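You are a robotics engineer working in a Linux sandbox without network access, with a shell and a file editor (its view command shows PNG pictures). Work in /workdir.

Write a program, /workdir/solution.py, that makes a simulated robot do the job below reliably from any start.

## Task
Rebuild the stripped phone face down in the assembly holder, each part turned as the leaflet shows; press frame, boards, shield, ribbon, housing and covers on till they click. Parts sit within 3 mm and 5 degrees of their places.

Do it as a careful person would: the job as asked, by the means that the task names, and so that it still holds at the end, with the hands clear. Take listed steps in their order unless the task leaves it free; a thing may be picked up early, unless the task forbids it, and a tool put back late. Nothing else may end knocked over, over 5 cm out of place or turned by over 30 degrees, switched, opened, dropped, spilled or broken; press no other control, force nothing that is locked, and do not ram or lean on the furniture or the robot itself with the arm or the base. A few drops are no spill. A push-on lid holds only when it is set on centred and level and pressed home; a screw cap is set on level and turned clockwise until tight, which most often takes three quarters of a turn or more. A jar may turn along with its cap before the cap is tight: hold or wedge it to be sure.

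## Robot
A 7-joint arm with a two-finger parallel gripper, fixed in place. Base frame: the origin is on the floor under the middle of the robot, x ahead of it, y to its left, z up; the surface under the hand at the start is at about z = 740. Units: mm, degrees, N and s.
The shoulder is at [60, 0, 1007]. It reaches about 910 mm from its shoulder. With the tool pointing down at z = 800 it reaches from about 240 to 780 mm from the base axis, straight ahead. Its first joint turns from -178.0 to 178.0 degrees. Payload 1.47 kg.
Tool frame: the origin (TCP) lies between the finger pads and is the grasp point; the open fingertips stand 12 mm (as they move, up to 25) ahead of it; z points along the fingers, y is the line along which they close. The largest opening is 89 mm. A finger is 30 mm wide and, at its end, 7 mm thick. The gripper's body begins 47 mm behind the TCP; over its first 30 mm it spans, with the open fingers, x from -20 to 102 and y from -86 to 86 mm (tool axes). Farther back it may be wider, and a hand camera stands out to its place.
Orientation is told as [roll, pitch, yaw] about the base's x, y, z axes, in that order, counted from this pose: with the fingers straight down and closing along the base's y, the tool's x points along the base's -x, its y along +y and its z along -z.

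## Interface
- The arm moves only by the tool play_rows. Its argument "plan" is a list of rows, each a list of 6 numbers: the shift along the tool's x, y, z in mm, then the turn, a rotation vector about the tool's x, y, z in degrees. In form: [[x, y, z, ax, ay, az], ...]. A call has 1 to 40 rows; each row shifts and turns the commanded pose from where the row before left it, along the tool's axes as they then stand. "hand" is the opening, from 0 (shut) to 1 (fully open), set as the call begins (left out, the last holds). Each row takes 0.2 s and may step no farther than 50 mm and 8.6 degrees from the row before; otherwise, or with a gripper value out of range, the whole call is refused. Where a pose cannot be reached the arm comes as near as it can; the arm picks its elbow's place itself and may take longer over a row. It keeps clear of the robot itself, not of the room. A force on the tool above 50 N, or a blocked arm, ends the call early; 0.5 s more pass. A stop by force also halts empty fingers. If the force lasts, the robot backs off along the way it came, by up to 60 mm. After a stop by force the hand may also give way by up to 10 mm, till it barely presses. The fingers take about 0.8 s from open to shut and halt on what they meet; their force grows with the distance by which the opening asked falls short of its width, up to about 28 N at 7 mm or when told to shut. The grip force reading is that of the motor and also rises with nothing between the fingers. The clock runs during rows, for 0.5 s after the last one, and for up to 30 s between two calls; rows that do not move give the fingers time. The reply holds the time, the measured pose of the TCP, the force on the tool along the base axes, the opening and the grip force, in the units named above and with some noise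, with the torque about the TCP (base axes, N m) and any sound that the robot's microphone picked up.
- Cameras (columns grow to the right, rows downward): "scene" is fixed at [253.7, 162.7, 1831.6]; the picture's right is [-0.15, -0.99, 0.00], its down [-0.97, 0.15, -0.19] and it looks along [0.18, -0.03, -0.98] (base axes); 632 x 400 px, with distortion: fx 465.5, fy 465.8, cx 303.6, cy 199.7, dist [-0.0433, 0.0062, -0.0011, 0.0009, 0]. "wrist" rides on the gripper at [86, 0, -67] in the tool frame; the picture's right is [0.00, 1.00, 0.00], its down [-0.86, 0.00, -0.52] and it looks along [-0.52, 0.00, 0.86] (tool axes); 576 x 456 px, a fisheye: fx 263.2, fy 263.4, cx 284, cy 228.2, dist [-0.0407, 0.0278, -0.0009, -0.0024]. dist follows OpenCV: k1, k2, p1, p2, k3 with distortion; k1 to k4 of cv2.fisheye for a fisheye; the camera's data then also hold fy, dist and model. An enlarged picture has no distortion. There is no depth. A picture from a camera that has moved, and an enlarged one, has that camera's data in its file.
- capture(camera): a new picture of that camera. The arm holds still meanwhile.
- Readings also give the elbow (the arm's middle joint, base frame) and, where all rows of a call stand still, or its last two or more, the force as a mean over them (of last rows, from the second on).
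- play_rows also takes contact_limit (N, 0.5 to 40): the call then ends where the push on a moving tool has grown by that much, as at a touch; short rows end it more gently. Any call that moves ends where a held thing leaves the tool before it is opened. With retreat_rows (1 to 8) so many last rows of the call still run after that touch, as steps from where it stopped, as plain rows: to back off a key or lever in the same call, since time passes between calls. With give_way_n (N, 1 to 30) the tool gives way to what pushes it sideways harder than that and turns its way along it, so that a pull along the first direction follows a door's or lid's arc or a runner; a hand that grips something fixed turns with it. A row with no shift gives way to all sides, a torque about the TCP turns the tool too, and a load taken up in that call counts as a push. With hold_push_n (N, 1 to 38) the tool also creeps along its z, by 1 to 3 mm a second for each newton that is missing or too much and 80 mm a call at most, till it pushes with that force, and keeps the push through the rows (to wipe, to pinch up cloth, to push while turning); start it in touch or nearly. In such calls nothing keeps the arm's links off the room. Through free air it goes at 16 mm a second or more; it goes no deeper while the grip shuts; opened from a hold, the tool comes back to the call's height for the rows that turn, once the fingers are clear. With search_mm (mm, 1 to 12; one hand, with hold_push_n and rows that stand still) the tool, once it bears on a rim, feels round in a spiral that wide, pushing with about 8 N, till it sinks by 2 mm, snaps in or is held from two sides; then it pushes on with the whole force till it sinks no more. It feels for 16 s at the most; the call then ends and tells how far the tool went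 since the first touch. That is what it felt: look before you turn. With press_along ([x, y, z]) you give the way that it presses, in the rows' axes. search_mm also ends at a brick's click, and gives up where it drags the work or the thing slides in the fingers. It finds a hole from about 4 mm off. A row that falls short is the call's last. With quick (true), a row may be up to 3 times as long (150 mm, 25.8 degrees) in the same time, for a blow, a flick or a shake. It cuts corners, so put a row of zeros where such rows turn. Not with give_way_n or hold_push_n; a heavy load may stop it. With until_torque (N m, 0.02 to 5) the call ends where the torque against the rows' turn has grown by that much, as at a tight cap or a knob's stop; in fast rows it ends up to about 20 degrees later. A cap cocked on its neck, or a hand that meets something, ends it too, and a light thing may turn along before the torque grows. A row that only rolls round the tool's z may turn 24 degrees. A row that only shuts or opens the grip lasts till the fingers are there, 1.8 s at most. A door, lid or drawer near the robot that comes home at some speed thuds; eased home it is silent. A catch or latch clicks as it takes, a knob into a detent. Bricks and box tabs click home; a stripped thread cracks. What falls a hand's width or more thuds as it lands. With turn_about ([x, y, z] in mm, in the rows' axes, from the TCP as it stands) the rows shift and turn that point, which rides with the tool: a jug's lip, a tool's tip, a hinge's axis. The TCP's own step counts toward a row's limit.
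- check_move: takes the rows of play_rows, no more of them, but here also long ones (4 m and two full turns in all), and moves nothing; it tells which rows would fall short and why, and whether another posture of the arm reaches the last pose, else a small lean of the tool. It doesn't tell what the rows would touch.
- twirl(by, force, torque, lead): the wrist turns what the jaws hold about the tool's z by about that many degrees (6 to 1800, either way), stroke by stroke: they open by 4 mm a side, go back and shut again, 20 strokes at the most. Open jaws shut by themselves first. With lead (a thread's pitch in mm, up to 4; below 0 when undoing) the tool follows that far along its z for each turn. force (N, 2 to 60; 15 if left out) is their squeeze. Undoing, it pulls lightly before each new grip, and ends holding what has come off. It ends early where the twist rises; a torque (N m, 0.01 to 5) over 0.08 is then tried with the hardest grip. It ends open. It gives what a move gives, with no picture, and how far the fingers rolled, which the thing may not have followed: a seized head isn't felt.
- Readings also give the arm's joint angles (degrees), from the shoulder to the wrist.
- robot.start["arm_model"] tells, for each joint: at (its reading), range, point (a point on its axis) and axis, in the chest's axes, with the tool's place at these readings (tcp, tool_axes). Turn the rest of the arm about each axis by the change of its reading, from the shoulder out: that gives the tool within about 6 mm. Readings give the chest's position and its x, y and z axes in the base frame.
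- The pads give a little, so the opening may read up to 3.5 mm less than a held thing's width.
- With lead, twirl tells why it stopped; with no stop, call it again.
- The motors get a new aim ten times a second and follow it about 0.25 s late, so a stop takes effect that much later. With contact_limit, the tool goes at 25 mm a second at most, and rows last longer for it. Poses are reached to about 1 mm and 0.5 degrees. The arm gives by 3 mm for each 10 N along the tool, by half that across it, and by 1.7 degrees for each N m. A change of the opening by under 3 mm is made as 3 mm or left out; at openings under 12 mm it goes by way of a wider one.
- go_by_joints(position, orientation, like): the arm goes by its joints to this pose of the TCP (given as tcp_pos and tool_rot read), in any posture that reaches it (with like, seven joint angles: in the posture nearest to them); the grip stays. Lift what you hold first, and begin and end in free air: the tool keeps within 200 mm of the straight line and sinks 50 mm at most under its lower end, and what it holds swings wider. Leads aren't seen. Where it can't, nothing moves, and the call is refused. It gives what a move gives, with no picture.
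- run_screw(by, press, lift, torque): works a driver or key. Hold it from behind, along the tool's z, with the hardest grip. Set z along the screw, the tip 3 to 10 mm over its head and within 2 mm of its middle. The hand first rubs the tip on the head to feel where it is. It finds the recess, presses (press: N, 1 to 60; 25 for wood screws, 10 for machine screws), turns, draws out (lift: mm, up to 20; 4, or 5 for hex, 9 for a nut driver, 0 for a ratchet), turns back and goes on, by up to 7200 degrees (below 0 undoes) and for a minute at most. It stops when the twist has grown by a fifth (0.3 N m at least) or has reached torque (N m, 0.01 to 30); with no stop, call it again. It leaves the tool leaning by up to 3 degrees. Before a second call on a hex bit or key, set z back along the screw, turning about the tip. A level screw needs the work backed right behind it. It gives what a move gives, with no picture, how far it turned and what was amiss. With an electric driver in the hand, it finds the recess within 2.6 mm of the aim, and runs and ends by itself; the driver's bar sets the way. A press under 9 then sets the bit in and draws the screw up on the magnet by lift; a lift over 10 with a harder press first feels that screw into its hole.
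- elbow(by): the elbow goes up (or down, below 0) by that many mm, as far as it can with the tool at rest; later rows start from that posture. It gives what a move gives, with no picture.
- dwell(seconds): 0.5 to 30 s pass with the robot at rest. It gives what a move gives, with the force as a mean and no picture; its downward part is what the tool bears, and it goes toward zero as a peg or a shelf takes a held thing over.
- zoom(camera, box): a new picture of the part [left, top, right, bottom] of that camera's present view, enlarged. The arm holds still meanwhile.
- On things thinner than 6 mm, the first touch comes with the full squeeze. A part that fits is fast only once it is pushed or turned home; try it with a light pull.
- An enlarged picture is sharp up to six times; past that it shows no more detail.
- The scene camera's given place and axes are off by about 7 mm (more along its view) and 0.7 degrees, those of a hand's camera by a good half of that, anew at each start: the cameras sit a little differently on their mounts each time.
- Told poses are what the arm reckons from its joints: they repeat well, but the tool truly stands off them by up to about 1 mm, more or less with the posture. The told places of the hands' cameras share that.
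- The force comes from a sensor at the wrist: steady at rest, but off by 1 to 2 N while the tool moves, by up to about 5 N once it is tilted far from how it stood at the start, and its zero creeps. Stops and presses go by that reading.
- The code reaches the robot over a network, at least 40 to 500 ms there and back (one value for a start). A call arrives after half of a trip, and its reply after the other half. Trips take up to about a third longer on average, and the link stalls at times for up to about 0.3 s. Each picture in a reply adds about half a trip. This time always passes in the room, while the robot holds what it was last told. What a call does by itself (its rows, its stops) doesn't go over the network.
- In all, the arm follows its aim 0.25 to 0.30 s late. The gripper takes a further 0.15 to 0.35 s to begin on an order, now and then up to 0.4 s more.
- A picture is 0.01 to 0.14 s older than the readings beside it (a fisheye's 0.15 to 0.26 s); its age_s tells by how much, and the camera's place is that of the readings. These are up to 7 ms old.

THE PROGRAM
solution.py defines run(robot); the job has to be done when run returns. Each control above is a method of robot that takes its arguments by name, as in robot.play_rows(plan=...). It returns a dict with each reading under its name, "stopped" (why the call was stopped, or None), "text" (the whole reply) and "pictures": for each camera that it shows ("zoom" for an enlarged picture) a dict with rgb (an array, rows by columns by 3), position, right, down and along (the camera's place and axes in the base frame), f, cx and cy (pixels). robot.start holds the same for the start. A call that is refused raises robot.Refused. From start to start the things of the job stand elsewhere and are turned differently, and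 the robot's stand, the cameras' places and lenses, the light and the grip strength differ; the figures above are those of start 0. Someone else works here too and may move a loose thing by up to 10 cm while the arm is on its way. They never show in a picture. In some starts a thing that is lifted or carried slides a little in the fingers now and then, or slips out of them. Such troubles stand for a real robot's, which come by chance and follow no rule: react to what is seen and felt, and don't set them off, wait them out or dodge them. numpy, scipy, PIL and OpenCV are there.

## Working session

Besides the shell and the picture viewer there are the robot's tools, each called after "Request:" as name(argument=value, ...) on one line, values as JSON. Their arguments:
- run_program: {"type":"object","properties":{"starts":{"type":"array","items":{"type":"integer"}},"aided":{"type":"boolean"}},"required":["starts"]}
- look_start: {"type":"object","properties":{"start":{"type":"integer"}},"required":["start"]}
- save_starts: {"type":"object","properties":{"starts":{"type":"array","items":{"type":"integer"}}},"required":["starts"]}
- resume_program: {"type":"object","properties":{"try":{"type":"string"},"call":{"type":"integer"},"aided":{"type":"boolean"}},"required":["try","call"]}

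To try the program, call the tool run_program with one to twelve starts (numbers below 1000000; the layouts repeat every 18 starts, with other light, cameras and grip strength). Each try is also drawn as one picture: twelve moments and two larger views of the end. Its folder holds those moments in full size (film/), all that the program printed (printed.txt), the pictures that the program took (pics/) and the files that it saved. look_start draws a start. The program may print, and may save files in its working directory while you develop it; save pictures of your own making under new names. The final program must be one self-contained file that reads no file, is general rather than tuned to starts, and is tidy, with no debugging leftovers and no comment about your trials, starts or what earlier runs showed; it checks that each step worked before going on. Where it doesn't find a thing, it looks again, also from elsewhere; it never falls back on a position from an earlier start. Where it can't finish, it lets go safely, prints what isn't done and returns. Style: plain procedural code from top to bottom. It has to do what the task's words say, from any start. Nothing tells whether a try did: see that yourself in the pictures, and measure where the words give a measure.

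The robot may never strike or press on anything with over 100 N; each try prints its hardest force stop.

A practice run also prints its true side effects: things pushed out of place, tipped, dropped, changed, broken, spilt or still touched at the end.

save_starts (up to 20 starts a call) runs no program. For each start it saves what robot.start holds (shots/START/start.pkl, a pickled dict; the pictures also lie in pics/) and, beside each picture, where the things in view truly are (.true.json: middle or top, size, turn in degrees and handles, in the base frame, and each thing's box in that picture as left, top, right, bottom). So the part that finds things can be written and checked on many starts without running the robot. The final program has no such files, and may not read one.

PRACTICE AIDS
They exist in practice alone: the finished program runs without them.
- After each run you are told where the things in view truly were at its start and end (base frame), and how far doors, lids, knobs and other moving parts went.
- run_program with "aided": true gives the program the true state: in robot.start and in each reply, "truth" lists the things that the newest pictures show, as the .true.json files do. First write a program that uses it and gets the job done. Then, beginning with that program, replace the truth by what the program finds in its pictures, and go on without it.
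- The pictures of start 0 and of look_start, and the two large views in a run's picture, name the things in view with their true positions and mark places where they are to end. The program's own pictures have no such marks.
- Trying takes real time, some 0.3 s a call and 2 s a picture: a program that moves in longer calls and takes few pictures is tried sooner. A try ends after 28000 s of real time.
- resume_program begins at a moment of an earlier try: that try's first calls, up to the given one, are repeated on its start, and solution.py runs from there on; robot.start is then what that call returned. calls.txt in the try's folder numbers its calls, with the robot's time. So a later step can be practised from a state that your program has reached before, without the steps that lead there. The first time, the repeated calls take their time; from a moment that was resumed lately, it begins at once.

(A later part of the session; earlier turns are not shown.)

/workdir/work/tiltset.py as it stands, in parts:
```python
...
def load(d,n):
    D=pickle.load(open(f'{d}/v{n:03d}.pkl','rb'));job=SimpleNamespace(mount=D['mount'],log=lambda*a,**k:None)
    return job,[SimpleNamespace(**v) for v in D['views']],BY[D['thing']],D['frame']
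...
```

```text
                                                                                                                                                               ~^^^^^^^^^^
KeyError: 'middle'

start 5: the program crashed; ended at 127 s after 59 calls; force stops 0; side effects: none; picture: runs/037_start5/film.png
truly, at the start (base frame, mm): copper backed screen middle [275.0, 466.0, 754.0], turned -48.0 degrees; large camera module middle [402.0, 461.0, 756.0], turned -46.0 degrees; gold camera module middle [433.0, 430.0, 756.0], turned -46.0 degrees; red ear speaker middle [403.0, 400.0, 755.0], turned -46.0 degrees; round vibration motor middle [342.0, 403.0, 755.0], turned -46.0 degrees; black loudspeaker middle [312.0, 373.0, 756.0], turned -46.0 degrees; yellow headphone jack middle [373.0, 371.0, 756.0], turned -46.0 degrees; white pouch battery middle [570.0, 178.0, 755.0], turned -36.0 degrees; pocketed middle frame middle [208.0, 540.0, 756.0], turned -48.0 degrees; large teal circuit board middle [639.0, 302.0, 754.0], turned -36.0 degrees; small teal port board middle [609.0, 262.0, 755.0], turned -36.0 degrees; silver shield can middle [342.0, 342.0, 754.0], turned -46.0 degrees; orange ribbon link middle [661.0, 259.0, 753.0], turned -36.0 degrees; black inner housing middle [720.0, 166.0, 752.0], turned -36.0 degrees; steel blue back plate middle [801.0, 108.0, 754.0], turned -36.0 degrees; twin lens cover middle [294.0, 325.0, 755.0], turned -46.0 degrees
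truly, at the end (base frame, mm): copper backed screen middle [511.0, 334.0, 759.0], turned -45.0 degrees; large camera module middle [402.0, 461.0, 756.0], turned -46.0 degrees; gold camera module middle [433.0, 430.0, 756.0], turned -46.0 degrees; blue selfie camera middle [477.0, 434.0, 743.0], turned 2.0 degrees; red ear speaker middle [403.0, 400.0, 755.0], turned -46.0 degrees; round vibration motor middle [342.0, 403.0, 755.0], turned -46.0 degrees; black loudspeaker middle [312.0, 373.0, 756.0], turned -46.0 degrees; yellow headphone jack middle [373.0, 371.0, 756.0], turned -46.0 degrees; white pouch battery middle [570.0, 178.0, 755.0], turned -36.0 degrees; pocketed middle frame middle [208.0, 540.0, 756.0], turned -48.0 degrees; large teal circuit board middle [639.0, 302.0, 754.0], turned -36.0 degrees; small teal port board middle [609.0, 262.0, 755.0], turned -36.0 degrees; silver shield can middle [342.0, 342.0, 754.0], turned -46.0 degrees; orange ribbon link middle [661.0, 259.0, 753.0], turned -36.0 degrees; black inner housing middle [720.0, 166.0, 752.0], turned -36.0 degrees; steel blue back plate middle [801.0, 108.0, 754.0], turned -36.0 degrees
Traceback (most recent call last):
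  File "solution.py", line 1619, in run
    install(job, stage); snapshot(job, stage.part.name)
    ~~~~~~~^^^^^^^^^^^^
  File "solution.py", line 1481, in install
    if distance < 6: job.log("placed", name, attempt, off, job.clips - clips_due(job, stage), TRUTH(job, stage))
                                                                                              ~~~~~^^^^^^^^^^^^
  File "solution.py", line 1553, in TRUTH
    return 'TRUE tilt %s z %s yaw %.1f at %s' % (t['tilt'], t['foot_top_z'], wrap(t['yaw'] - yaw_of(job.phone), stage.part.period), apply(inverse(job.holder), t['middle'])[:2].round())
                                                                                                                                                               ~^^^^^^^^^^
KeyError: 'middle'

During handling of the above exception, another exception occurred:

Traceback (most recent call last):
  File "solution.py", line 1621, in run
    LOG('FAIL', stage.part.name, TRUTH(job, stage), traceback.format_exc()[-300:].replace('\n', ' '))
                                 ~~~~~^^^^^^^^^^^^
  File "solution.py", line 1553, in TRUTH
    return 'TRUE tilt %s z %s yaw %.1f at %s' % (t['tilt'], t['foot_top_z'], wrap(t['yaw'] - yaw_of(job.phone), stage.part.period), apply(inverse(job.holder), t['middle'])[:2].round())
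                                                                                                                                                               ~^^^^^^^^^^
KeyError: 'middle'

start 12: the program crashed; ended at 107 s after 48 calls; force stops 0; side effects: none; picture: runs/037_start12/film.png
truly, at the start (base frame, mm): copper backed screen middle [385.0, 610.0, 754.0], turned -10.0 degrees; large camera module middle [491.0, 537.0, 756.0], turned -43.0 degrees; gold camera module middle [523.0, 508.0, 756.0], turned -43.0 degrees; red ear speaker middle [495.0, 477.0, 755.0], turned -43.0 degrees; black loudspeaker middle [406.0, 445.0, 756.0], turned -43.0 degrees; yellow headphone jack middle [466.0, 446.0, 756.0], turned -43.0 degrees; white pouch battery middle [563.0, 206.0, 755.0], turned -51.0 degrees; pocketed middle frame middle [287.0, 626.0, 756.0], turned -10.0 degrees; large teal circuit board middle [661.0, 309.0, 754.0], turned -51.0 degrees; small teal port board middle [622.0, 278.0, 755.0], turned -51.0 degrees; silver shield can middle [438.0, 415.0, 754.0], turned -43.0 degrees; orange ribbon link middle [672.0, 261.0, 753.0], turned -51.0 degrees; black inner housing middle [689.0, 118.0, 752.0], turned -65.0 degrees; steel blue back plate middle [730.0, 27.0, 754.0], turned -65.0 degrees; twin lens cover middle [391.0, 396.0, 755.0], turned -43.0 degrees; circuit rest middle [610.0, 245.0, 746.0], turned -51.0 degrees
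truly, at the end (base frame, mm): copper backed screen middle [429.0, 573.0, 749.0], turned -12.0 degrees; large camera module middle [491.0, 537.0, 756.0], turned -43.0 degrees; gold camera module middle [523.0, 508.0, 756.0], turned -43.0 degrees; blue selfie camera middle [672.0, 381.0, 743.0], turned 1.0 degrees; red ear speaker middle [495.0, 477.0, 755.0], turned -43.0 degrees; round vibration motor middle [434.0, 476.0, 755.0], turned -43.0 degrees; black loudspeaker middle [406.0, 445.0, 756.0], turned -43.0 degrees; yellow headphone jack middle [466.0, 446.0, 756.0], turned -43.0 degrees; white pouch battery middle [563.0, 206.0, 755.0], turned -51.0 degrees; pocketed middle frame middle [287.0, 626.0, 756.0], turned -10.0 degrees; large teal circuit board middle [661.0, 309.0, 754.0], turned -51.0 degrees; small teal port board middle [622.0, 278.0, 755.0], turned -51.0 degrees; silver shield can middle [438.0, 415.0, 754.0], turned -43.0 degrees; orange ribbon link middle [672.0, 261.0, 753.0], turned -51.0 degrees; black inner housing middle [689.0, 118.0, 752.0], turned -65.0 degrees; steel blue back plate middle [730.0, 27.0, 754.0], turned -65.0 degrees
Traceback (most recent call last):
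  File "solution.py", line 1619, in run
    install(job, stage); snapshot(job, stage.part.name)
    ~~~~~~~^^^^^^^^^^^^
  File "solution.py", line 1476, in install
    frame = locate(job, stage)
  File "solution.py", line 1582, in locate
    if view: LOG('LANDED', stage.part.name, TRUTH(job, stage), views=[view], frame=None, thing=stage.part)
                                            ~~~~~^^^^^^^^^^^^
  File "solution.py", line 1553, in TRUTH
    return 'TRUE tilt %s z %s yaw %.1f at %s' % (t['tilt'], t['foot_top_z'], wrap(t['yaw'] - yaw_of(job.phone), stage.part.period), apply(inverse(job.holder), t['middle'])[:2].round())
                                                                                                                                                               ~^^^^^^^^^^
KeyError: 'middle'

During handling of the above exception, another exception occurred:

Traceback (most recent call last):
  File "solution.py", line 1621, in run
    LOG('FAIL', stage.part.name, TRUTH(job, stage), traceback.format_exc()[-300:].replace('\n', ' '))
                                 ~~~~~^^^^^^^^^^^^
  File "solution.py", line 1553, in TRUTH
    return 'TRUE tilt %s z %s yaw %.1f at %s' % (t['tilt'], t['foot_top_z'], wrap(t['yaw'] - yaw_of(job.phone), stage.part.period), apply(inverse(job.holder), t['middle'])[:2].round())
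                                                                                                                                                               ~^^^^^^^^^^
KeyError: 'middle'

start 13: the program crashed; ended at 168 s after 85 calls; force stops 0; side effects: none; picture: runs/037_start13/film.png
truly, at the start (base frame, mm): copper backed screen middle [173.0, 560.0, 754.0], turned -49.0 degrees; large camera module middle [293.0, 531.0, 756.0], turned -43.0 degrees; gold camera module middle [325.0, 501.0, 756.0], turned -43.0 degrees; blue selfie camera middle [395.0, 457.0, 743.0], turned 152.0 degrees; red ear speaker middle [297.0, 470.0, 755.0], turned -43.0 degrees; round vibration motor middle [236.0, 469.0, 755.0], turned -43.0 degrees; black loudspeaker middle [207.0, 439.0, 756.0], turned -43.0 degrees; yellow headphone jack middle [268.0, 439.0, 756.0], turned -43.0 degrees; white pouch battery middle [422.0, 176.0, 755.0], turned -45.0 degrees; pocketed middle frame middle [107.0, 636.0, 756.0], turned -49.0 degrees; large teal circuit board middle [509.0, 288.0, 754.0], turned -45.0 degrees; small teal port board middle [474.0, 253.0, 755.0], turned -45.0 degrees; silver shield can middle [240.0, 409.0, 754.0], turned -43.0 degrees; orange ribbon link middle [524.0, 242.0, 753.0], turned -45.0 degrees; black inner housing middle [543.0, 120.0, 752.0], turned -47.0 degrees; steel blue back plate middle [611.0, 47.0, 754.0], turned -47.0 degrees
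truly, at the end (base frame, mm): copper backed screen middle [405.0, 369.0, 759.0], turned -45.0 degrees; large camera module middle [293.0, 531.0, 756.0], turned -43.0 degrees; gold camera module middle [325.0, 501.0, 756.0], turned -43.0 degrees; blue selfie camera middle [395.0, 457.0, 743.0], turned 152.0 degrees; red ear speaker middle [297.0, 470.0, 755.0], turned -43.0 degrees; round vibration motor middle [236.0, 469.0, 755.0], turned -43.0 degrees; black loudspeaker middle [207.0, 439.0, 756.0], turned -43.0 degrees; yellow headphone jack middle [268.0, 439.0, 756.0], turned -43.0 degrees; white pouch battery middle [422.0, 176.0, 755.0], turned -45.0 degrees; pocketed middle frame middle [107.0, 636.0, 756.0], turned -49.0 degrees; large teal circuit board middle [509.0, 288.0, 754.0], turned -45.0 degrees; small teal port board middle [474.0, 253.0, 755.0], turned -45.0 degrees; silver shield can middle [240.0, 409.0, 754.0], turned -43.0 degrees; orange ribbon link middle [524.0, 242.0, 753.0], turned -45.0 degrees; black inner housing middle [543.0, 120.0, 752.0], turned -47.0 degrees; steel blue back plate middle [611.0, 47.0, 754.0], turned -47.0 degrees
Traceback (most recent call last):
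  File "solution.py", line 1619, in run
    install(job, stage); snapshot(job, stage.part.name)
    ~~~~~~~^^^^^^^^^^^^
  File "solution.py", line 1481, in install
    if distance < 6: job.log("placed", name, attempt, off, job.clips - clips_due(job, stage), TRUTH(job, stage))
                                                                                              ~~~~~^^^^^^^^^^^^
  File "solution.py", line 1553, in TRUTH
    return 'TRUE tilt %s z %s yaw %.1f at %s' % (t['tilt'], t['foot_top_z'], wrap(t['yaw'] - yaw_of(job.phone), stage.part.period), apply(inverse(job.holder), t['middle'])[:2].round())
                                                                                                                                                               ~^^^^^^^^^^
KeyError: 'middle'

During handling of the above exception, another exception occurred:

Traceback (most recent call last):
  File "solution.py", line 1621, in run
    LOG('FAIL', stage.part.name, TRUTH(job, stage), traceback.format_exc()[-300:].replace('\n', ' '))
                                 ~~~~~^^^^^^^^^^^^
  File "solution.py", line 1553, in TRUTH
    return 'TRUE tilt %s z %s yaw %.1f at %s' % (t['tilt'], t['foot_top_z'], wrap(t['yaw'] - yaw_of(job.phone), stage.part.period), apply(inverse(job.holder), t['middle'])[:2].round())
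                                                                                                                                                               ~^^^^^^^^^^
KeyError: 'middle'

start 16: the program crashed; ended at 357 s after 148 calls; force stops 0; side effects: none; picture: runs/037_start16/film.png
truly, at the start (base frame, mm): copper backed screen middle [451.0, 295.0, 754.0], turned -121.0 degrees; large camera module middle [557.0, 182.0, 756.0], turned -92.0 degrees; gold camera module middle [556.0, 139.0, 756.0], turned -92.0 degrees; red ear speaker middle [514.0, 140.0, 755.0], turned -92.0 degrees; round vibration motor middle [473.0, 185.0, 755.0], turned -92.0 degrees; black loudspeaker middle [431.0, 187.0, 756.0], turned -92.0 degrees; yellow headphone jack middle [472.0, 141.0, 756.0], turned -92.0 degrees; white pouch battery middle [436.0, -117.0, 755.0], turned -90.0 degrees; pocketed middle frame middle [504.0, 381.0, 756.0], turned -121.0 degrees; large teal circuit board middle [577.0, -99.0, 754.0], turned -90.0 degrees; small teal port board middle [527.0, -99.0, 755.0], turned -90.0 degrees; silver shield can middle [430.0, 143.0, 754.0], turned -92.0 degrees; orange ribbon link middle [555.0, -143.0, 753.0], turned -90.0 degrees; black inner housing middle [462.0, -244.0, 752.0], turned -123.0 degrees; steel blue back plate middle [408.0, -328.0, 754.0], turned -123.0 degrees; twin lens cover middle [385.0, 166.0, 755.0], turned -92.0 degrees
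truly, at the end (base frame, mm): copper backed screen middle [488.0, 197.0, 755.0], turned -112.0 degrees; large camera module middle [578.0, 141.0, 748.0], turned -76.0 degrees; gold camera module middle [556.0, 139.0, 756.0], turned -92.0 degrees; blue selfie camera middle [365.0, 19.0, 743.0], turned 90.0 degrees; red ear speaker middle [514.0, 140.0, 755.0], turned -92.0 degrees; black loudspeaker middle [429.0, 170.0, 748.0], turned -90.0 degrees; yellow headphone jack middle [472.0, 141.0, 756.0], turned -92.0 degrees; white pouch battery middle [436.0, -117.0, 755.0], turned -90.0 degrees; pocketed middle frame middle [504.0, 381.0, 756.0], turned -121.0 degrees; large teal circuit board middle [577.0, -99.0, 754.0], turned -90.0 degrees; small teal port board middle [527.0, -99.0, 755.0], turned -90.0 degrees; silver shield can middle [430.0, 143.0, 754.0], turned -92.0 degrees; orange ribbon link middle [555.0, -143.0, 753.0], turned -90.0 degrees; black inner housing middle [462.0, -244.0, 752.0], turned -123.0 degrees; steel blue back plate middle [408.0, -328.0, 754.0], turned -123.0 degrees; twin lens cover middle [385.0, 166.0, 755.0], turned -92.0 degrees
Traceback (most recent call last):
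  File "solution.py", line 1619, in run
    install(job, stage); snapshot(job, stage.part.name)
    ~~~~~~~^^^^^^^^^^^^
  File "solution.py", line 1476, in install
    frame = locate(job, stage)
  File "solution.py", line 1582, in locate
    if view: LOG('LANDED', stage.part.name, TRUTH(job, stage), views=[view], frame=None, thing=stage.part)
                                            ~~~~~^^^^^^^^^^^^
  File "solution.py", line 1553, in TRUTH
    return 'TRUE tilt %s z %s yaw %.1f at %s' % (t['tilt'], t['foot_top_z'], wrap(t['yaw'] - yaw_of(job.phone), stage.part.period), apply(inverse(job.holder), t['middle'])[:2].round())
                                                                                                                                                               ~^^^^^^^^^^
KeyError: 'middle'

During handling of the above exception, another exception occurred:

Traceback (most recent call last):
  File "solution.py", line 1621, in run
    LOG('FAIL', stage.part.name, TRUTH(job, stage), traceback.format_exc()[-300:].replace('\n', ' '))
                                 ~~~~~^^^^^^^^^^^^
  File "solution.py", line 1553, in TRUTH
    return 'TRUE tilt %s z %s yaw %.1f at %s' % (t['tilt'], t['foot_top_z'], wrap(t['yaw'] - yaw_of(job.phone), stage.part.period), apply(inverse(job.holder), t['middle'])[:2].round())
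                                                                                                                                                               ~^^^^^^^^^^
KeyError: 'middle'

start 17: the program crashed; ended at 145 s after 58 calls; force stops 0; side effects: none; picture: runs/037_start17/film.png
truly, at the start (base frame, mm): copper backed screen middle [387.0, 275.0, 754.0], turned -113.0 degrees; large camera module middle [485.0, 151.0, 756.0], turned -93.0 degrees; gold camera module middle [483.0, 107.0, 756.0], turned -93.0 degrees; blue selfie camera middle [315.0, -62.0, 743.0], turned -157.0 degrees; red ear speaker middle [441.0, 109.0, 755.0], turned -93.0 degrees; round vibration motor middle [401.0, 155.0, 755.0], turned -93.0 degrees; black loudspeaker middle [359.0, 158.0, 756.0], turned -93.0 degrees; yellow headphone jack middle [399.0, 112.0, 756.0], turned -93.0 degrees; white pouch battery middle [324.0, -151.0, 755.0], turned -95.0 degrees; pocketed middle frame middle [426.0, 367.0, 756.0], turned -113.0 degrees; large teal circuit board middle [466.0, -146.0, 754.0], turned -95.0 degrees; small teal port board middle [416.0, -142.0, 755.0], turned -95.0 degrees; silver shield can middle [357.0, 114.0, 754.0], turned -93.0 degrees; orange ribbon link middle [440.0, -188.0, 753.0], turned -95.0 degrees; black inner housing middle [390.0, -294.0, 752.0], turned -89.0 degrees; steel blue back plate middle [391.0, -394.0, 754.0], turned -89.0 degrees
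truly, at the end (base frame, mm): copper backed screen middle [447.0, -25.0, 759.0], turned -90.0 degrees; large camera module middle [485.0, 151.0, 756.0], turned -93.0 degrees; gold camera module middle [483.0, 107.0, 756.0], turned -93.0 degrees; blue selfie camera middle [315.0, -62.0, 743.0], turned -157.0 degrees; red ear speaker middle [441.0, 109.0, 755.0], turned -93.0 degrees; round vibration motor middle [401.0, 155.0, 755.0], turned -93.0 degrees; black loudspeaker middle [359.0, 158.0, 756.0], turned -93.0 degrees; yellow headphone jack middle [399.0, 112.0, 756.0], turned -93.0 degrees; white pouch battery middle [324.0, -151.0, 755.0], turned -95.0 degrees; pocketed middle frame middle [426.0, 367.0, 756.0], turned -113.0 degrees; large teal circuit board middle [466.0, -146.0, 754.0], turned -95.0 degrees; small teal port board middle [416.0, -142.0, 755.0], turned -95.0 degrees; silver shield can middle [357.0, 114.0, 754.0], turned -93.0 degrees; orange ribbon link middle [440.0, -188.0, 753.0], turned -95.0 degrees; black inner housing middle [390.0, -294.0, 752.0], turned -89.0 degrees; steel blue back plate middle [391.0, -394.0, 754.0], turned -89.0 degrees
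Traceback (most recent call last):
  File "solution.py", line 1619, in run
    install(job, stage); snapshot(job, stage.part.name)
    ~~~~~~~^^^^^^^^^^^^
  File "solution.py", line 1481, in install
    if distance < 6: job.log("placed", name, attempt, off, job.clips - clips_due(job, stage), TRUTH(job, stage))
                                                                                              ~~~~~^^^^^^^^^^^^
  File "solution.py", line 1553, in TRUTH
    return 'TRUE tilt %s z %s yaw %.1f at %s' % (t['tilt'], t['foot_top_z'], wrap(t['yaw'] - yaw_of(job.phone), stage.part.period), apply(inverse(job.holder), t['middle'])[:2].round())
                                                                                                                                                               ~^^^^^^^^^^
KeyError: 'middle'

During handling of the above exception, another exception occurred:

Traceback (most recent call last):
  File "solution.py", line 1621, in run
    LOG('FAIL', stage.part.name, TRUTH(job, stage), traceback.format_exc()[-300:].replace('\n', ' '))
                                 ~~~~~^^^^^^^^^^^^
  File "solution.py", line 1553, in TRUTH
    return 'TRUE tilt %s z %s yaw %.1f at %s' % (t['tilt'], t['foot_top_z'], wrap(t['yaw'] - yaw_of(job.phone), stage.part.period), apply(inverse(job.holder), t['middle'])[:2].round())
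                                                                                                                                                               ~^^^^^^^^^^
KeyError: 'middle'

start 9: the program crashed; ended at 165 s after 84 calls; force stops 0; side effects: none; picture: runs/037_start9/film.png
truly, at the start (base frame, mm): copper backed screen middle [115.0, 602.0, 754.0], turned -67.0 degrees; large camera module middle [229.0, 572.0, 756.0], turned -44.0 degrees; gold camera module middle [260.0, 541.0, 756.0], turned -44.0 degrees; red ear speaker middle [231.0, 511.0, 755.0], turned -44.0 degrees; black loudspeaker middle [141.0, 481.0, 756.0], turned -44.0 degrees; yellow headphone jack middle [202.0, 481.0, 756.0], turned -44.0 degrees; white pouch battery middle [369.0, 258.0, 755.0], turned -48.0 degrees; pocketed middle frame middle [76.0, 694.0, 756.0], turned -67.0 degrees; large teal circuit board middle [462.0, 366.0, 754.0], turned -48.0 degrees; small teal port board middle [424.0, 332.0, 755.0], turned -48.0 degrees; silver shield can middle [173.0, 450.0, 754.0], turned -44.0 degrees; orange ribbon link middle [475.0, 318.0, 753.0], turned -48.0 degrees; black inner housing middle [570.0, 284.0, 752.0], turned -41.0 degrees; steel blue back plate middle [646.0, 218.0, 754.0], turned -41.0 degrees; twin lens cover middle [125.0, 433.0, 755.0], turned -44.0 degrees; small parts rest middle [186.0, 496.0, 746.0], turned -44.0 degrees
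truly, at the end (base frame, mm): copper backed screen middle [333.0, 440.0, 759.0], turned -45.0 degrees; large camera module middle [229.0, 572.0, 756.0], turned -44.0 degrees; gold camera module middle [260.0, 541.0, 756.0], turned -44.0 degrees; blue selfie camera middle [446.0, 440.0, 743.0], turned -128.0 degrees; red ear speaker middle [231.0, 511.0, 755.0], turned -44.0 degrees; round vibration motor middle [171.0, 511.0, 755.0], turned -44.0 degrees; black loudspeaker middle [141.0, 481.0, 756.0], turned -44.0 degrees; yellow headphone jack middle [202.0, 481.0, 756.0], turned -44.0 degrees; white pouch battery middle [369.0, 258.0, 755.0], turned -48.0 degrees; pocketed middle frame middle [76.0, 694.0, 756.0], turned -67.0 degrees; large teal circuit board middle [462.0, 366.0, 754.0], turned -48.0 degrees; small teal port board middle [424.0, 332.0, 755.0], turned -48.0 degrees; silver shield can middle [173.0, 450.0, 754.0], turned -44.0 degrees; orange ribbon link middle [475.0, 318.0, 753.0], turned -48.0 degrees; black inner housing middle [570.0, 284.0, 752.0], turned -41.0 degrees; steel blue back plate middle [646.0, 218.0, 754.0], turned -41.0 degrees
Traceback (most recent call last):
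  File "solution.py", line 1619, in run
    install(job, stage); snapshot(job, stage.part.name)
    ~~~~~~~^^^^^^^^^^^^
  File "solution.py", line 1481, in install
    if distance < 6: job.log("placed", name, attempt, off, job.clips - clips_due(job, stage), TRUTH(job, stage))
                                                                                              ~~~~~^^^^^^^^^^^^
  File "solution.py", line 1553, in TRUTH
    return 'TRUE tilt %s z %s yaw %.1f at %s' % (t['tilt'], t['foot_top_z'], wrap(t['yaw'] - yaw_of(job.phone), stage.part.period), apply(inverse(job.holder), t['middle'])[:2].round())
                                                                                                                                                               ~^^^^^^^^^^
KeyError: 'middle'

During handling of the above exception, another exception occurred:

Traceback (most recent call last):
  File "solution.py", line 1621, in run
    LOG('FAIL', stage.part.name, TRUTH(job, stage), traceback.format_exc()[-300:].replace('\n', ' '))
                                 ~~~~~^^^^^^^^^^^^
  File "solution.py", line 1553, in TRUTH
    return 'TRUE tilt %s z %s yaw %.1f at %s' % (t['tilt'], t['foot_top_z'], wrap(t['yaw'] - yaw_of(job.phone), stage.part.period), apply(inverse(job.holder), t['middle'])[:2].round())
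                                                                                                                                                               ~^^^^^^^^^^
KeyError: 'middle'

start 10: the program crashed; ended at 136 s after 74 calls; force stops 0; side effects: none; picture: runs/037_start10/film.png
truly, at the start (base frame, mm): copper backed screen middle [171.0, 606.0, 754.0], turned -35.0 degrees; large camera module middle [288.0, 526.0, 756.0], turned -46.0 degrees; gold camera module middle [318.0, 495.0, 756.0], turned -46.0 degrees; red ear speaker middle [288.0, 465.0, 755.0], turned -46.0 degrees; black loudspeaker middle [197.0, 439.0, 756.0], turned -46.0 degrees; yellow headphone jack middle [258.0, 436.0, 756.0], turned -46.0 degrees; white pouch battery middle [357.0, 211.0, 755.0], turned -67.0 degrees; pocketed middle frame middle [90.0, 664.0, 756.0], turned -35.0 degrees; large teal circuit board middle [480.0, 283.0, 754.0], turned -67.0 degrees; small teal port board middle [434.0, 263.0, 755.0], turned -67.0 degrees; silver shield can middle [228.0, 407.0, 754.0], turned -46.0 degrees; orange ribbon link middle [477.0, 234.0, 753.0], turned -67.0 degrees; black inner housing middle [584.0, 209.0, 752.0], turned -41.0 degrees; steel blue back plate middle [658.0, 143.0, 754.0], turned -41.0 degrees; twin lens cover middle [179.0, 391.0, 755.0], turned -46.0 degrees; small parts rest middle [243.0, 452.0, 746.0], turned -46.0 degrees
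truly, at the end (base frame, mm): copper backed screen middle [252.0, 550.0, 747.0], turned -38.0 degrees; large camera module middle [279.0, 535.0, 749.0], turned -49.0 degrees; gold camera module middle [318.0, 494.0, 756.0], turned -46.0 degrees; blue selfie camera middle [172.0, 424.0, 748.0], turned -160.0 degrees; red ear speaker middle [366.0, 403.0, 760.0], turned -146.0 degrees; round vibration motor middle [227.0, 468.0, 755.0], turned -46.0 degrees; black loudspeaker middle [197.0, 439.0, 756.0], turned -46.0 degrees; yellow headphone jack middle [258.0, 436.0, 756.0], turned -46.0 degrees; white pouch battery middle [357.0, 211.0, 755.0], turned -67.0 degrees; pocketed middle frame middle [90.0, 664.0, 756.0], turned -35.0 degrees; large teal circuit board middle [480.0, 283.0, 754.0], turned -67.0 degrees; small teal port board middle [434.0, 263.0, 755.0], turned -67.0 degrees; silver shield can middle [228.0, 407.0, 754.0], turned -46.0 degrees; orange ribbon link middle [477.0, 234.0, 753.0], turned -67.0 degrees; black inner housing middle [584.0, 209.0, 752.0], turned -41.0 degrees; steel blue back plate middle [658.0, 143.0, 754.0], turned -41.0 degrees
Traceback (most recent call last):
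  File "solution.py", line 1619, in run
    install(job, stage); snapshot(job, stage.part.name)
    ~~~~~~~^^^^^^^^^^^^
  File "solution.py", line 1476, in install
    frame = locate(job, stage)
  File "solution.py", line 1582, in locate
    if view: LOG('LANDED', stage.part.name, TRUTH(job, stage), views=[view], frame=None, thing=stage.part)
                                            ~~~~~^^^^^^^^^^^^
  File "solution.py", line 1553, in TRUTH
    return 'TRUE tilt %s z %s yaw %.1f at %s' % (t['tilt'], t['foot_top_z'], wrap(t['yaw'] - yaw_of(job.phone), stage.part.period), apply(inverse(job.holder), t['middle'])[:2].round())
                                                                                                                                                               ~^^^^^^^^^^
KeyError: 'middle'

During handling of the above exception, another exception occurred:

Traceback (most recent call last):
  File "solution.py", line 1621, in run
    LOG('FAIL', stage.part.name, TRUTH(job, stage), traceback.format_exc()[-300:].replace('\n', ' '))
                                 ~~~~~^^^^^^^^^^^^
  File "solution.py", line 1553, in TRUTH
    return 'TRUE tilt %s z %s yaw %.1f at %s' % (t['tilt'], t['foot_top_z'], wrap(t['yaw'] - yaw_of(job.phone), stage.part.period), apply(inverse(job.holder), t['middle'])[:2].round())
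                                                                                                                                                               ~^^^^^^^^^^
KeyError: 'middle'
```

```bash
cd /workdir; ls; ls work; wc -l src/*.py; cat work/t_log.py; cat work/t_cfg.py; cat work/t_drop.py; cat work/t_first.py; python3 -c "
import json,glob
f=sorted(glob.glob('shots/0/pics/*.true.json'))[0]
d=json.load(open(f)); print(type(d)); print(json.dumps(d)[:900])"
```

```text
pics
runs
shots
solution.py
src
start0
work
arm.py
ba.py
base.py
core.py
d1.py
d2.py
d3.py
dbg.py
ds.py
e1.py
e2.py
e3.py
e4.py
e5.py
ed.py
f1.py
fitgeo.py
fs.py
g1.py
g2.py
g2.txt
g3.py
g3.txt
geo.py
gr.py
gr2.py
land.py
lay.py
leaf.png
leafA.png
leafB.png
leafC.png
lg.sh
m1.png
m2.png
m3.png
m4.png
m5.png
marks.py
matches.pkl
mk.sh
mv.py
ov.py
plot.py
pr.py
resume.py
runs
scenes0.png
scenes1.png
scenes2.png
slips.py
sm.py
src_v1
src_v2
src_v3
src_v4
st1.pkl
st1.py
st2.py
st2.txt
strays.py
sv.py
t.png
t2.png
t2.py
t_cfg.py
t_dead.py
t_deep.py
t_drop.py
t_first.py
t_go.py
t_ids.py
t_log.py
t_pinch.py
t_pinch2.py
t_pop.py
t_reach.py
t_state.py
t_stray.py
t_survey.py
tilt1.py
tilt2.py
tilt3.py
tilt4.py
tilt5.pkl
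tilt5.py
tiltset.py
v1.py
v2.py
v3.py
v4.py
v5.py
v6.py
v7.py
work
   28 src/a_head.py
   84 src/a_math.py
  102 src/b_parts.py
  145 src/c_geo.py
  265 src/d_vision.py
  207 src/e_survey.py
  670 src/f_handle.py
   10 src/g_run.py
 1511 total


import pickle, os, traceback, copy
np.set_printoptions(precision=2, suppress=True, linewidth=200)
_L = dict(job=None, n=0, calls=0, lines=[])
def _fmt(a):
    if isinstance(a, np.ndarray) and a.shape == (4, 4):
        r = np.degrees(turn_of(inverse(level(a)) @ a))
        return '(%.2f %.2f %.2f | %.2f | %.1f %.1f)' % (*a[:3, 3], yaw_of(a), r[0], r[1])
    if isinstance(a, (float, np.floating)): return '%.2f' % a
    return str(a)
def LOG(*a, views=None, frame=None, thing=None):
    job = _L['job']; tag = ''
    if views is not None:
        _L['n'] += 1; tag = ' #%d' % _L['n']
        pickle.dump(dict(views=[vars(v) for v in views], frame=frame, thing=thing.name, mount=job.mount, what=a[0]), open('v%03d.pkl' % _L['n'], 'wb'))
    with open('log.txt', 'a') as f: f.write('%4d %5.0f ' % (_L['calls'], job.reply['t']) + ' '.join(_fmt(x) for x in a) + tag + '\n')
class Spy:
    def __init__(s, r): s.r = r; s.start = r.start; s.Refused = r.Refused
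    def __getattr__(s, n):
        def f(**k):
            out = getattr(s.r, n)(**k); _L['calls'] += 1
            if out.get('truth'): _L['truth'] = list({t['name']: t for t in (_L.get('truth') or []) + out['truth']}.values())
            if 'tcp_pos' in out:
                job = _L['job']
                with open('moves.pkl', 'ab') as fh: pickle.dump((_L['calls'], n, k, getattr(job, 'aim', None), {a: b for a, b in out.items() if a not in ('pictures', 'truth')}), fh)
                extra = [l for l in out['text'].split('\n') if ':' not in l or l.split(':')[0] not in ('t', 'tcp_pos', 'tool_rot', 'ft_force', 'wrist_torque', 'opening', 'finger_force', 'joint angles', 'elbow', 'chest position', 'chest axes', "joints allow a turn about the tool's z of")]
                extra = [l for l in extra if l and 'changed by as much as was asked' not in l and 'mean' not in l and 'stops so far' not in l and 'heard: snap' != l]
                if extra: LOG('TEXT', extra)
            return out
        return f
def snapshot(job, name):
    d = {k: v for k, v in vars(job).items() if k not in ('robot', 'log', 'reply')}
    d['placed'] = [s.part.name for s in d['placed']]
    if name != 'survey': d['sectors'] = {b: [] for b in d['sectors']}
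    pickle.dump(d, open('job_%s.pkl' % name.replace(' ', '_'), 'wb'))
    LOG('SNAP', name)
_NAMES = {'screen': 'copper backed screen', 'frame': 'pocketed middle frame', 'large board': 'large teal circuit board', 'small board': 'small teal port board', 'gold camera': 'gold camera module', 'large camera': 'large camera module', 'ear speaker': 'red ear speaker', 'selfie camera': 'blue selfie camera', 'vibration motor': 'round vibration motor', 'loudspeaker': 'black loudspeaker', 'headphone jack': 'yellow headphone jack', 'battery': 'white pouch battery', 'shield': 'silver shield can', 'ribbon': 'orange ribbon link', 'housing': 'black inner housing', 'back plate': 'steel blue back plate', 'lens cover': 'twin lens cover'}
def TRUTH(job, stage):
    for t in _L.get('truth') or []:
        if t['name'] == _NAMES[stage.part.name]:
            return 'TRUE tilt %s z %s yaw %.1f at %s' % (t['tilt'], t['foot_top_z'], wrap(t['yaw'] - yaw_of(job.phone), stage.part.period), apply(inverse(job.holder), t['middle'])[:2].round())
    return ''
SEED = 0
FLIPS = {0: (SELFIE_CAMERA, JACK), 6: (LARGE_CAMERA, EAR_SPEAKER)}
_carry, _locate = carry, locate
_D = dict(due=False, rng=None, after=False)
def carry(job, stage, held, target):
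    if not _D['due']:
        return _carry(job, stage, held, target)
    _D['due'] = False; _D['after'] = True
    move(job, raised(job.aim, 8), step=4, rest=0)
    h = TABLE + 68
    a, b = at_height(job.aim, max(h, job.aim[2, 3])), at_height(target, max(h, target[2, 3]))
    P = path(a, b, 5, 100); n = len(P)
    k = int(min(n - 1, _D['rng'].uniform(0, 26)))
    move(job, a, P[k], step=35, rest=0)
    move(job, P[min(n - 1, k + 14)], step=35, rest=1, opening=job.grip.width + 8)
    job.guesses[stage.part.name] = [at_height(level(job.hand @ held), TABLE + 12)]
    job.log("DROPPED", stage.part.name, k * 5)
    job.grip = None
    return False
def locate(job, stage):
    try:
        if _D['after']:
            last = job.guesses[stage.part.name][0]
            view = view_from(job, stage.part, last, 125, 190, (0, 70, -70, 110, -110))
            if view: LOG('LANDED', stage.part.name, TRUTH(job, stage), views=[view], frame=None, thing=stage.part)
        return _locate(job, stage)
    finally:
        _D['after'] = False
def flip(job, stage):
    thing = stage.part; w, l, h = thing.size
    turn = 0 if w >= l else 90
    block = part(thing.name, thing.outlines[0].colour, (max(w, l), min(w, l), h), .5, 180, [])
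    for _ in range(4):
        frame = level(locate(job, stage)) @ pose(yaw=turn)
        if tip_over(job, altered(stage, part=block), frame, True): break
    side = part(thing.name, thing.outlines[0].colour, (max(w, l), h, min(w, l)), .3, 180, [])
    for _ in range(4):
        frame = sight(job, side, job.guesses[thing.name][0], 16, 25)
        LOG('FLIP1', thing.name, frame, TRUTH(job, stage))
        if frame is None: return
        frame = way_up(job, thing, frame, -turn if turn else 0) if turn == 0 else way_up(job, thing, frame, 90)
        if frame is None: return
        job.guesses[thing.name] = [frame]
        if tip_over(job, altered(stage, part=side), frame @ pose(yaw=180), False): break
    _D['after'] = True
    frame = locate(job, stage)
    LOG('FLIP2', thing.name, frame, TRUTH(job, stage))
def run(robot):
    job = _L['job'] = begin(Spy(robot)); me = start_id(robot)
    rng = _D['rng'] = np.random.default_rng(me + SEED)
    try:
        survey(job); snapshot(job, 'survey')
        clear_strays(job); snapshot(job, 'strays')
    except Exception:
        return LOG('FAIL', traceback.format_exc()[-400:].replace('\n', ' '))
    for stage in STAGES:
        try:
            if me in FLIPS:
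                if stage.part in FLIPS[me]: flip(job, stage)
                continue
            _D['due'] = (STAGES.index(stage) + me + SEED) % 2 == 0
            install(job, stage); snapshot(job, stage.part.name)
        except Exception:
            LOG('FAIL', stage.part.name, TRUTH(job, stage), traceback.format_exc()[-300:].replace('\n', ' '))
            if job.grip: let_go(job)
            job.guesses[stage.part.name] = []
            if stage.part in (SCREEN, FRAME, LARGE_BOARD): return
            job.clips = clips_due(job, stage); job.placed.append(stage)
            if stage.part is HOUSING: return
def run(robot):
    job = _L['job'] = begin(Spy(robot))
    try:
        survey(job); snapshot(job, 'survey')
        clear_strays(job); snapshot(job, 'strays')
        for stage in STAGES:
            install(job, stage); snapshot(job, stage.part.name)
    except Exception:
        LOG('FAIL', traceback.format_exc()[-400:].replace('\n', ' '))
<class 'dict'>
{"time_s": 0.0, "things": [{"name": "copper backed screen", "centre": [428.0, 358.0, 754.0], "size": [66.0, 142.0, 2.0], "yaw": -92.0, "tilt": 0, "foot_top_z": [753.0, 755.0], "box": [193, 198, 226, 260]}, {"name": "large camera module", "centre": [623.0, 205.0, 756.0], "size": [14.0, 14.0, 6.0], "yaw": -105.0, "tilt": 0, "foot_top_z": [753.0, 759.0], "box": [261, 136, 268, 143]}, {"name": "gold camera module", "centre": [611.0, 162.0, 756.0], "size": [11.0, 11.0, 6.0], "yaw": -105.0, "tilt": 0, "foot_top_z": [753.0, 759.0], "box": [280, 139, 286, 145]}, {"name": "blue selfie camera", "centre": [378.0, 92.0, 743.0], "size": [8.0, 8.0, 5.0], "yaw": 2.0, "tilt": 0, "foot_top_z": [740.0, 745.0]}, {"name": "red ear speaker", "centre": [571.0, 173.0, 755.0], "size": [16.0, 8.0, 5.0], "yaw": -105.0, "tilt": 0, "foot_top_z":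 [753.0, 758.0], "box": [277, 157, 284, 161]}, {"name": "round vibratio
```

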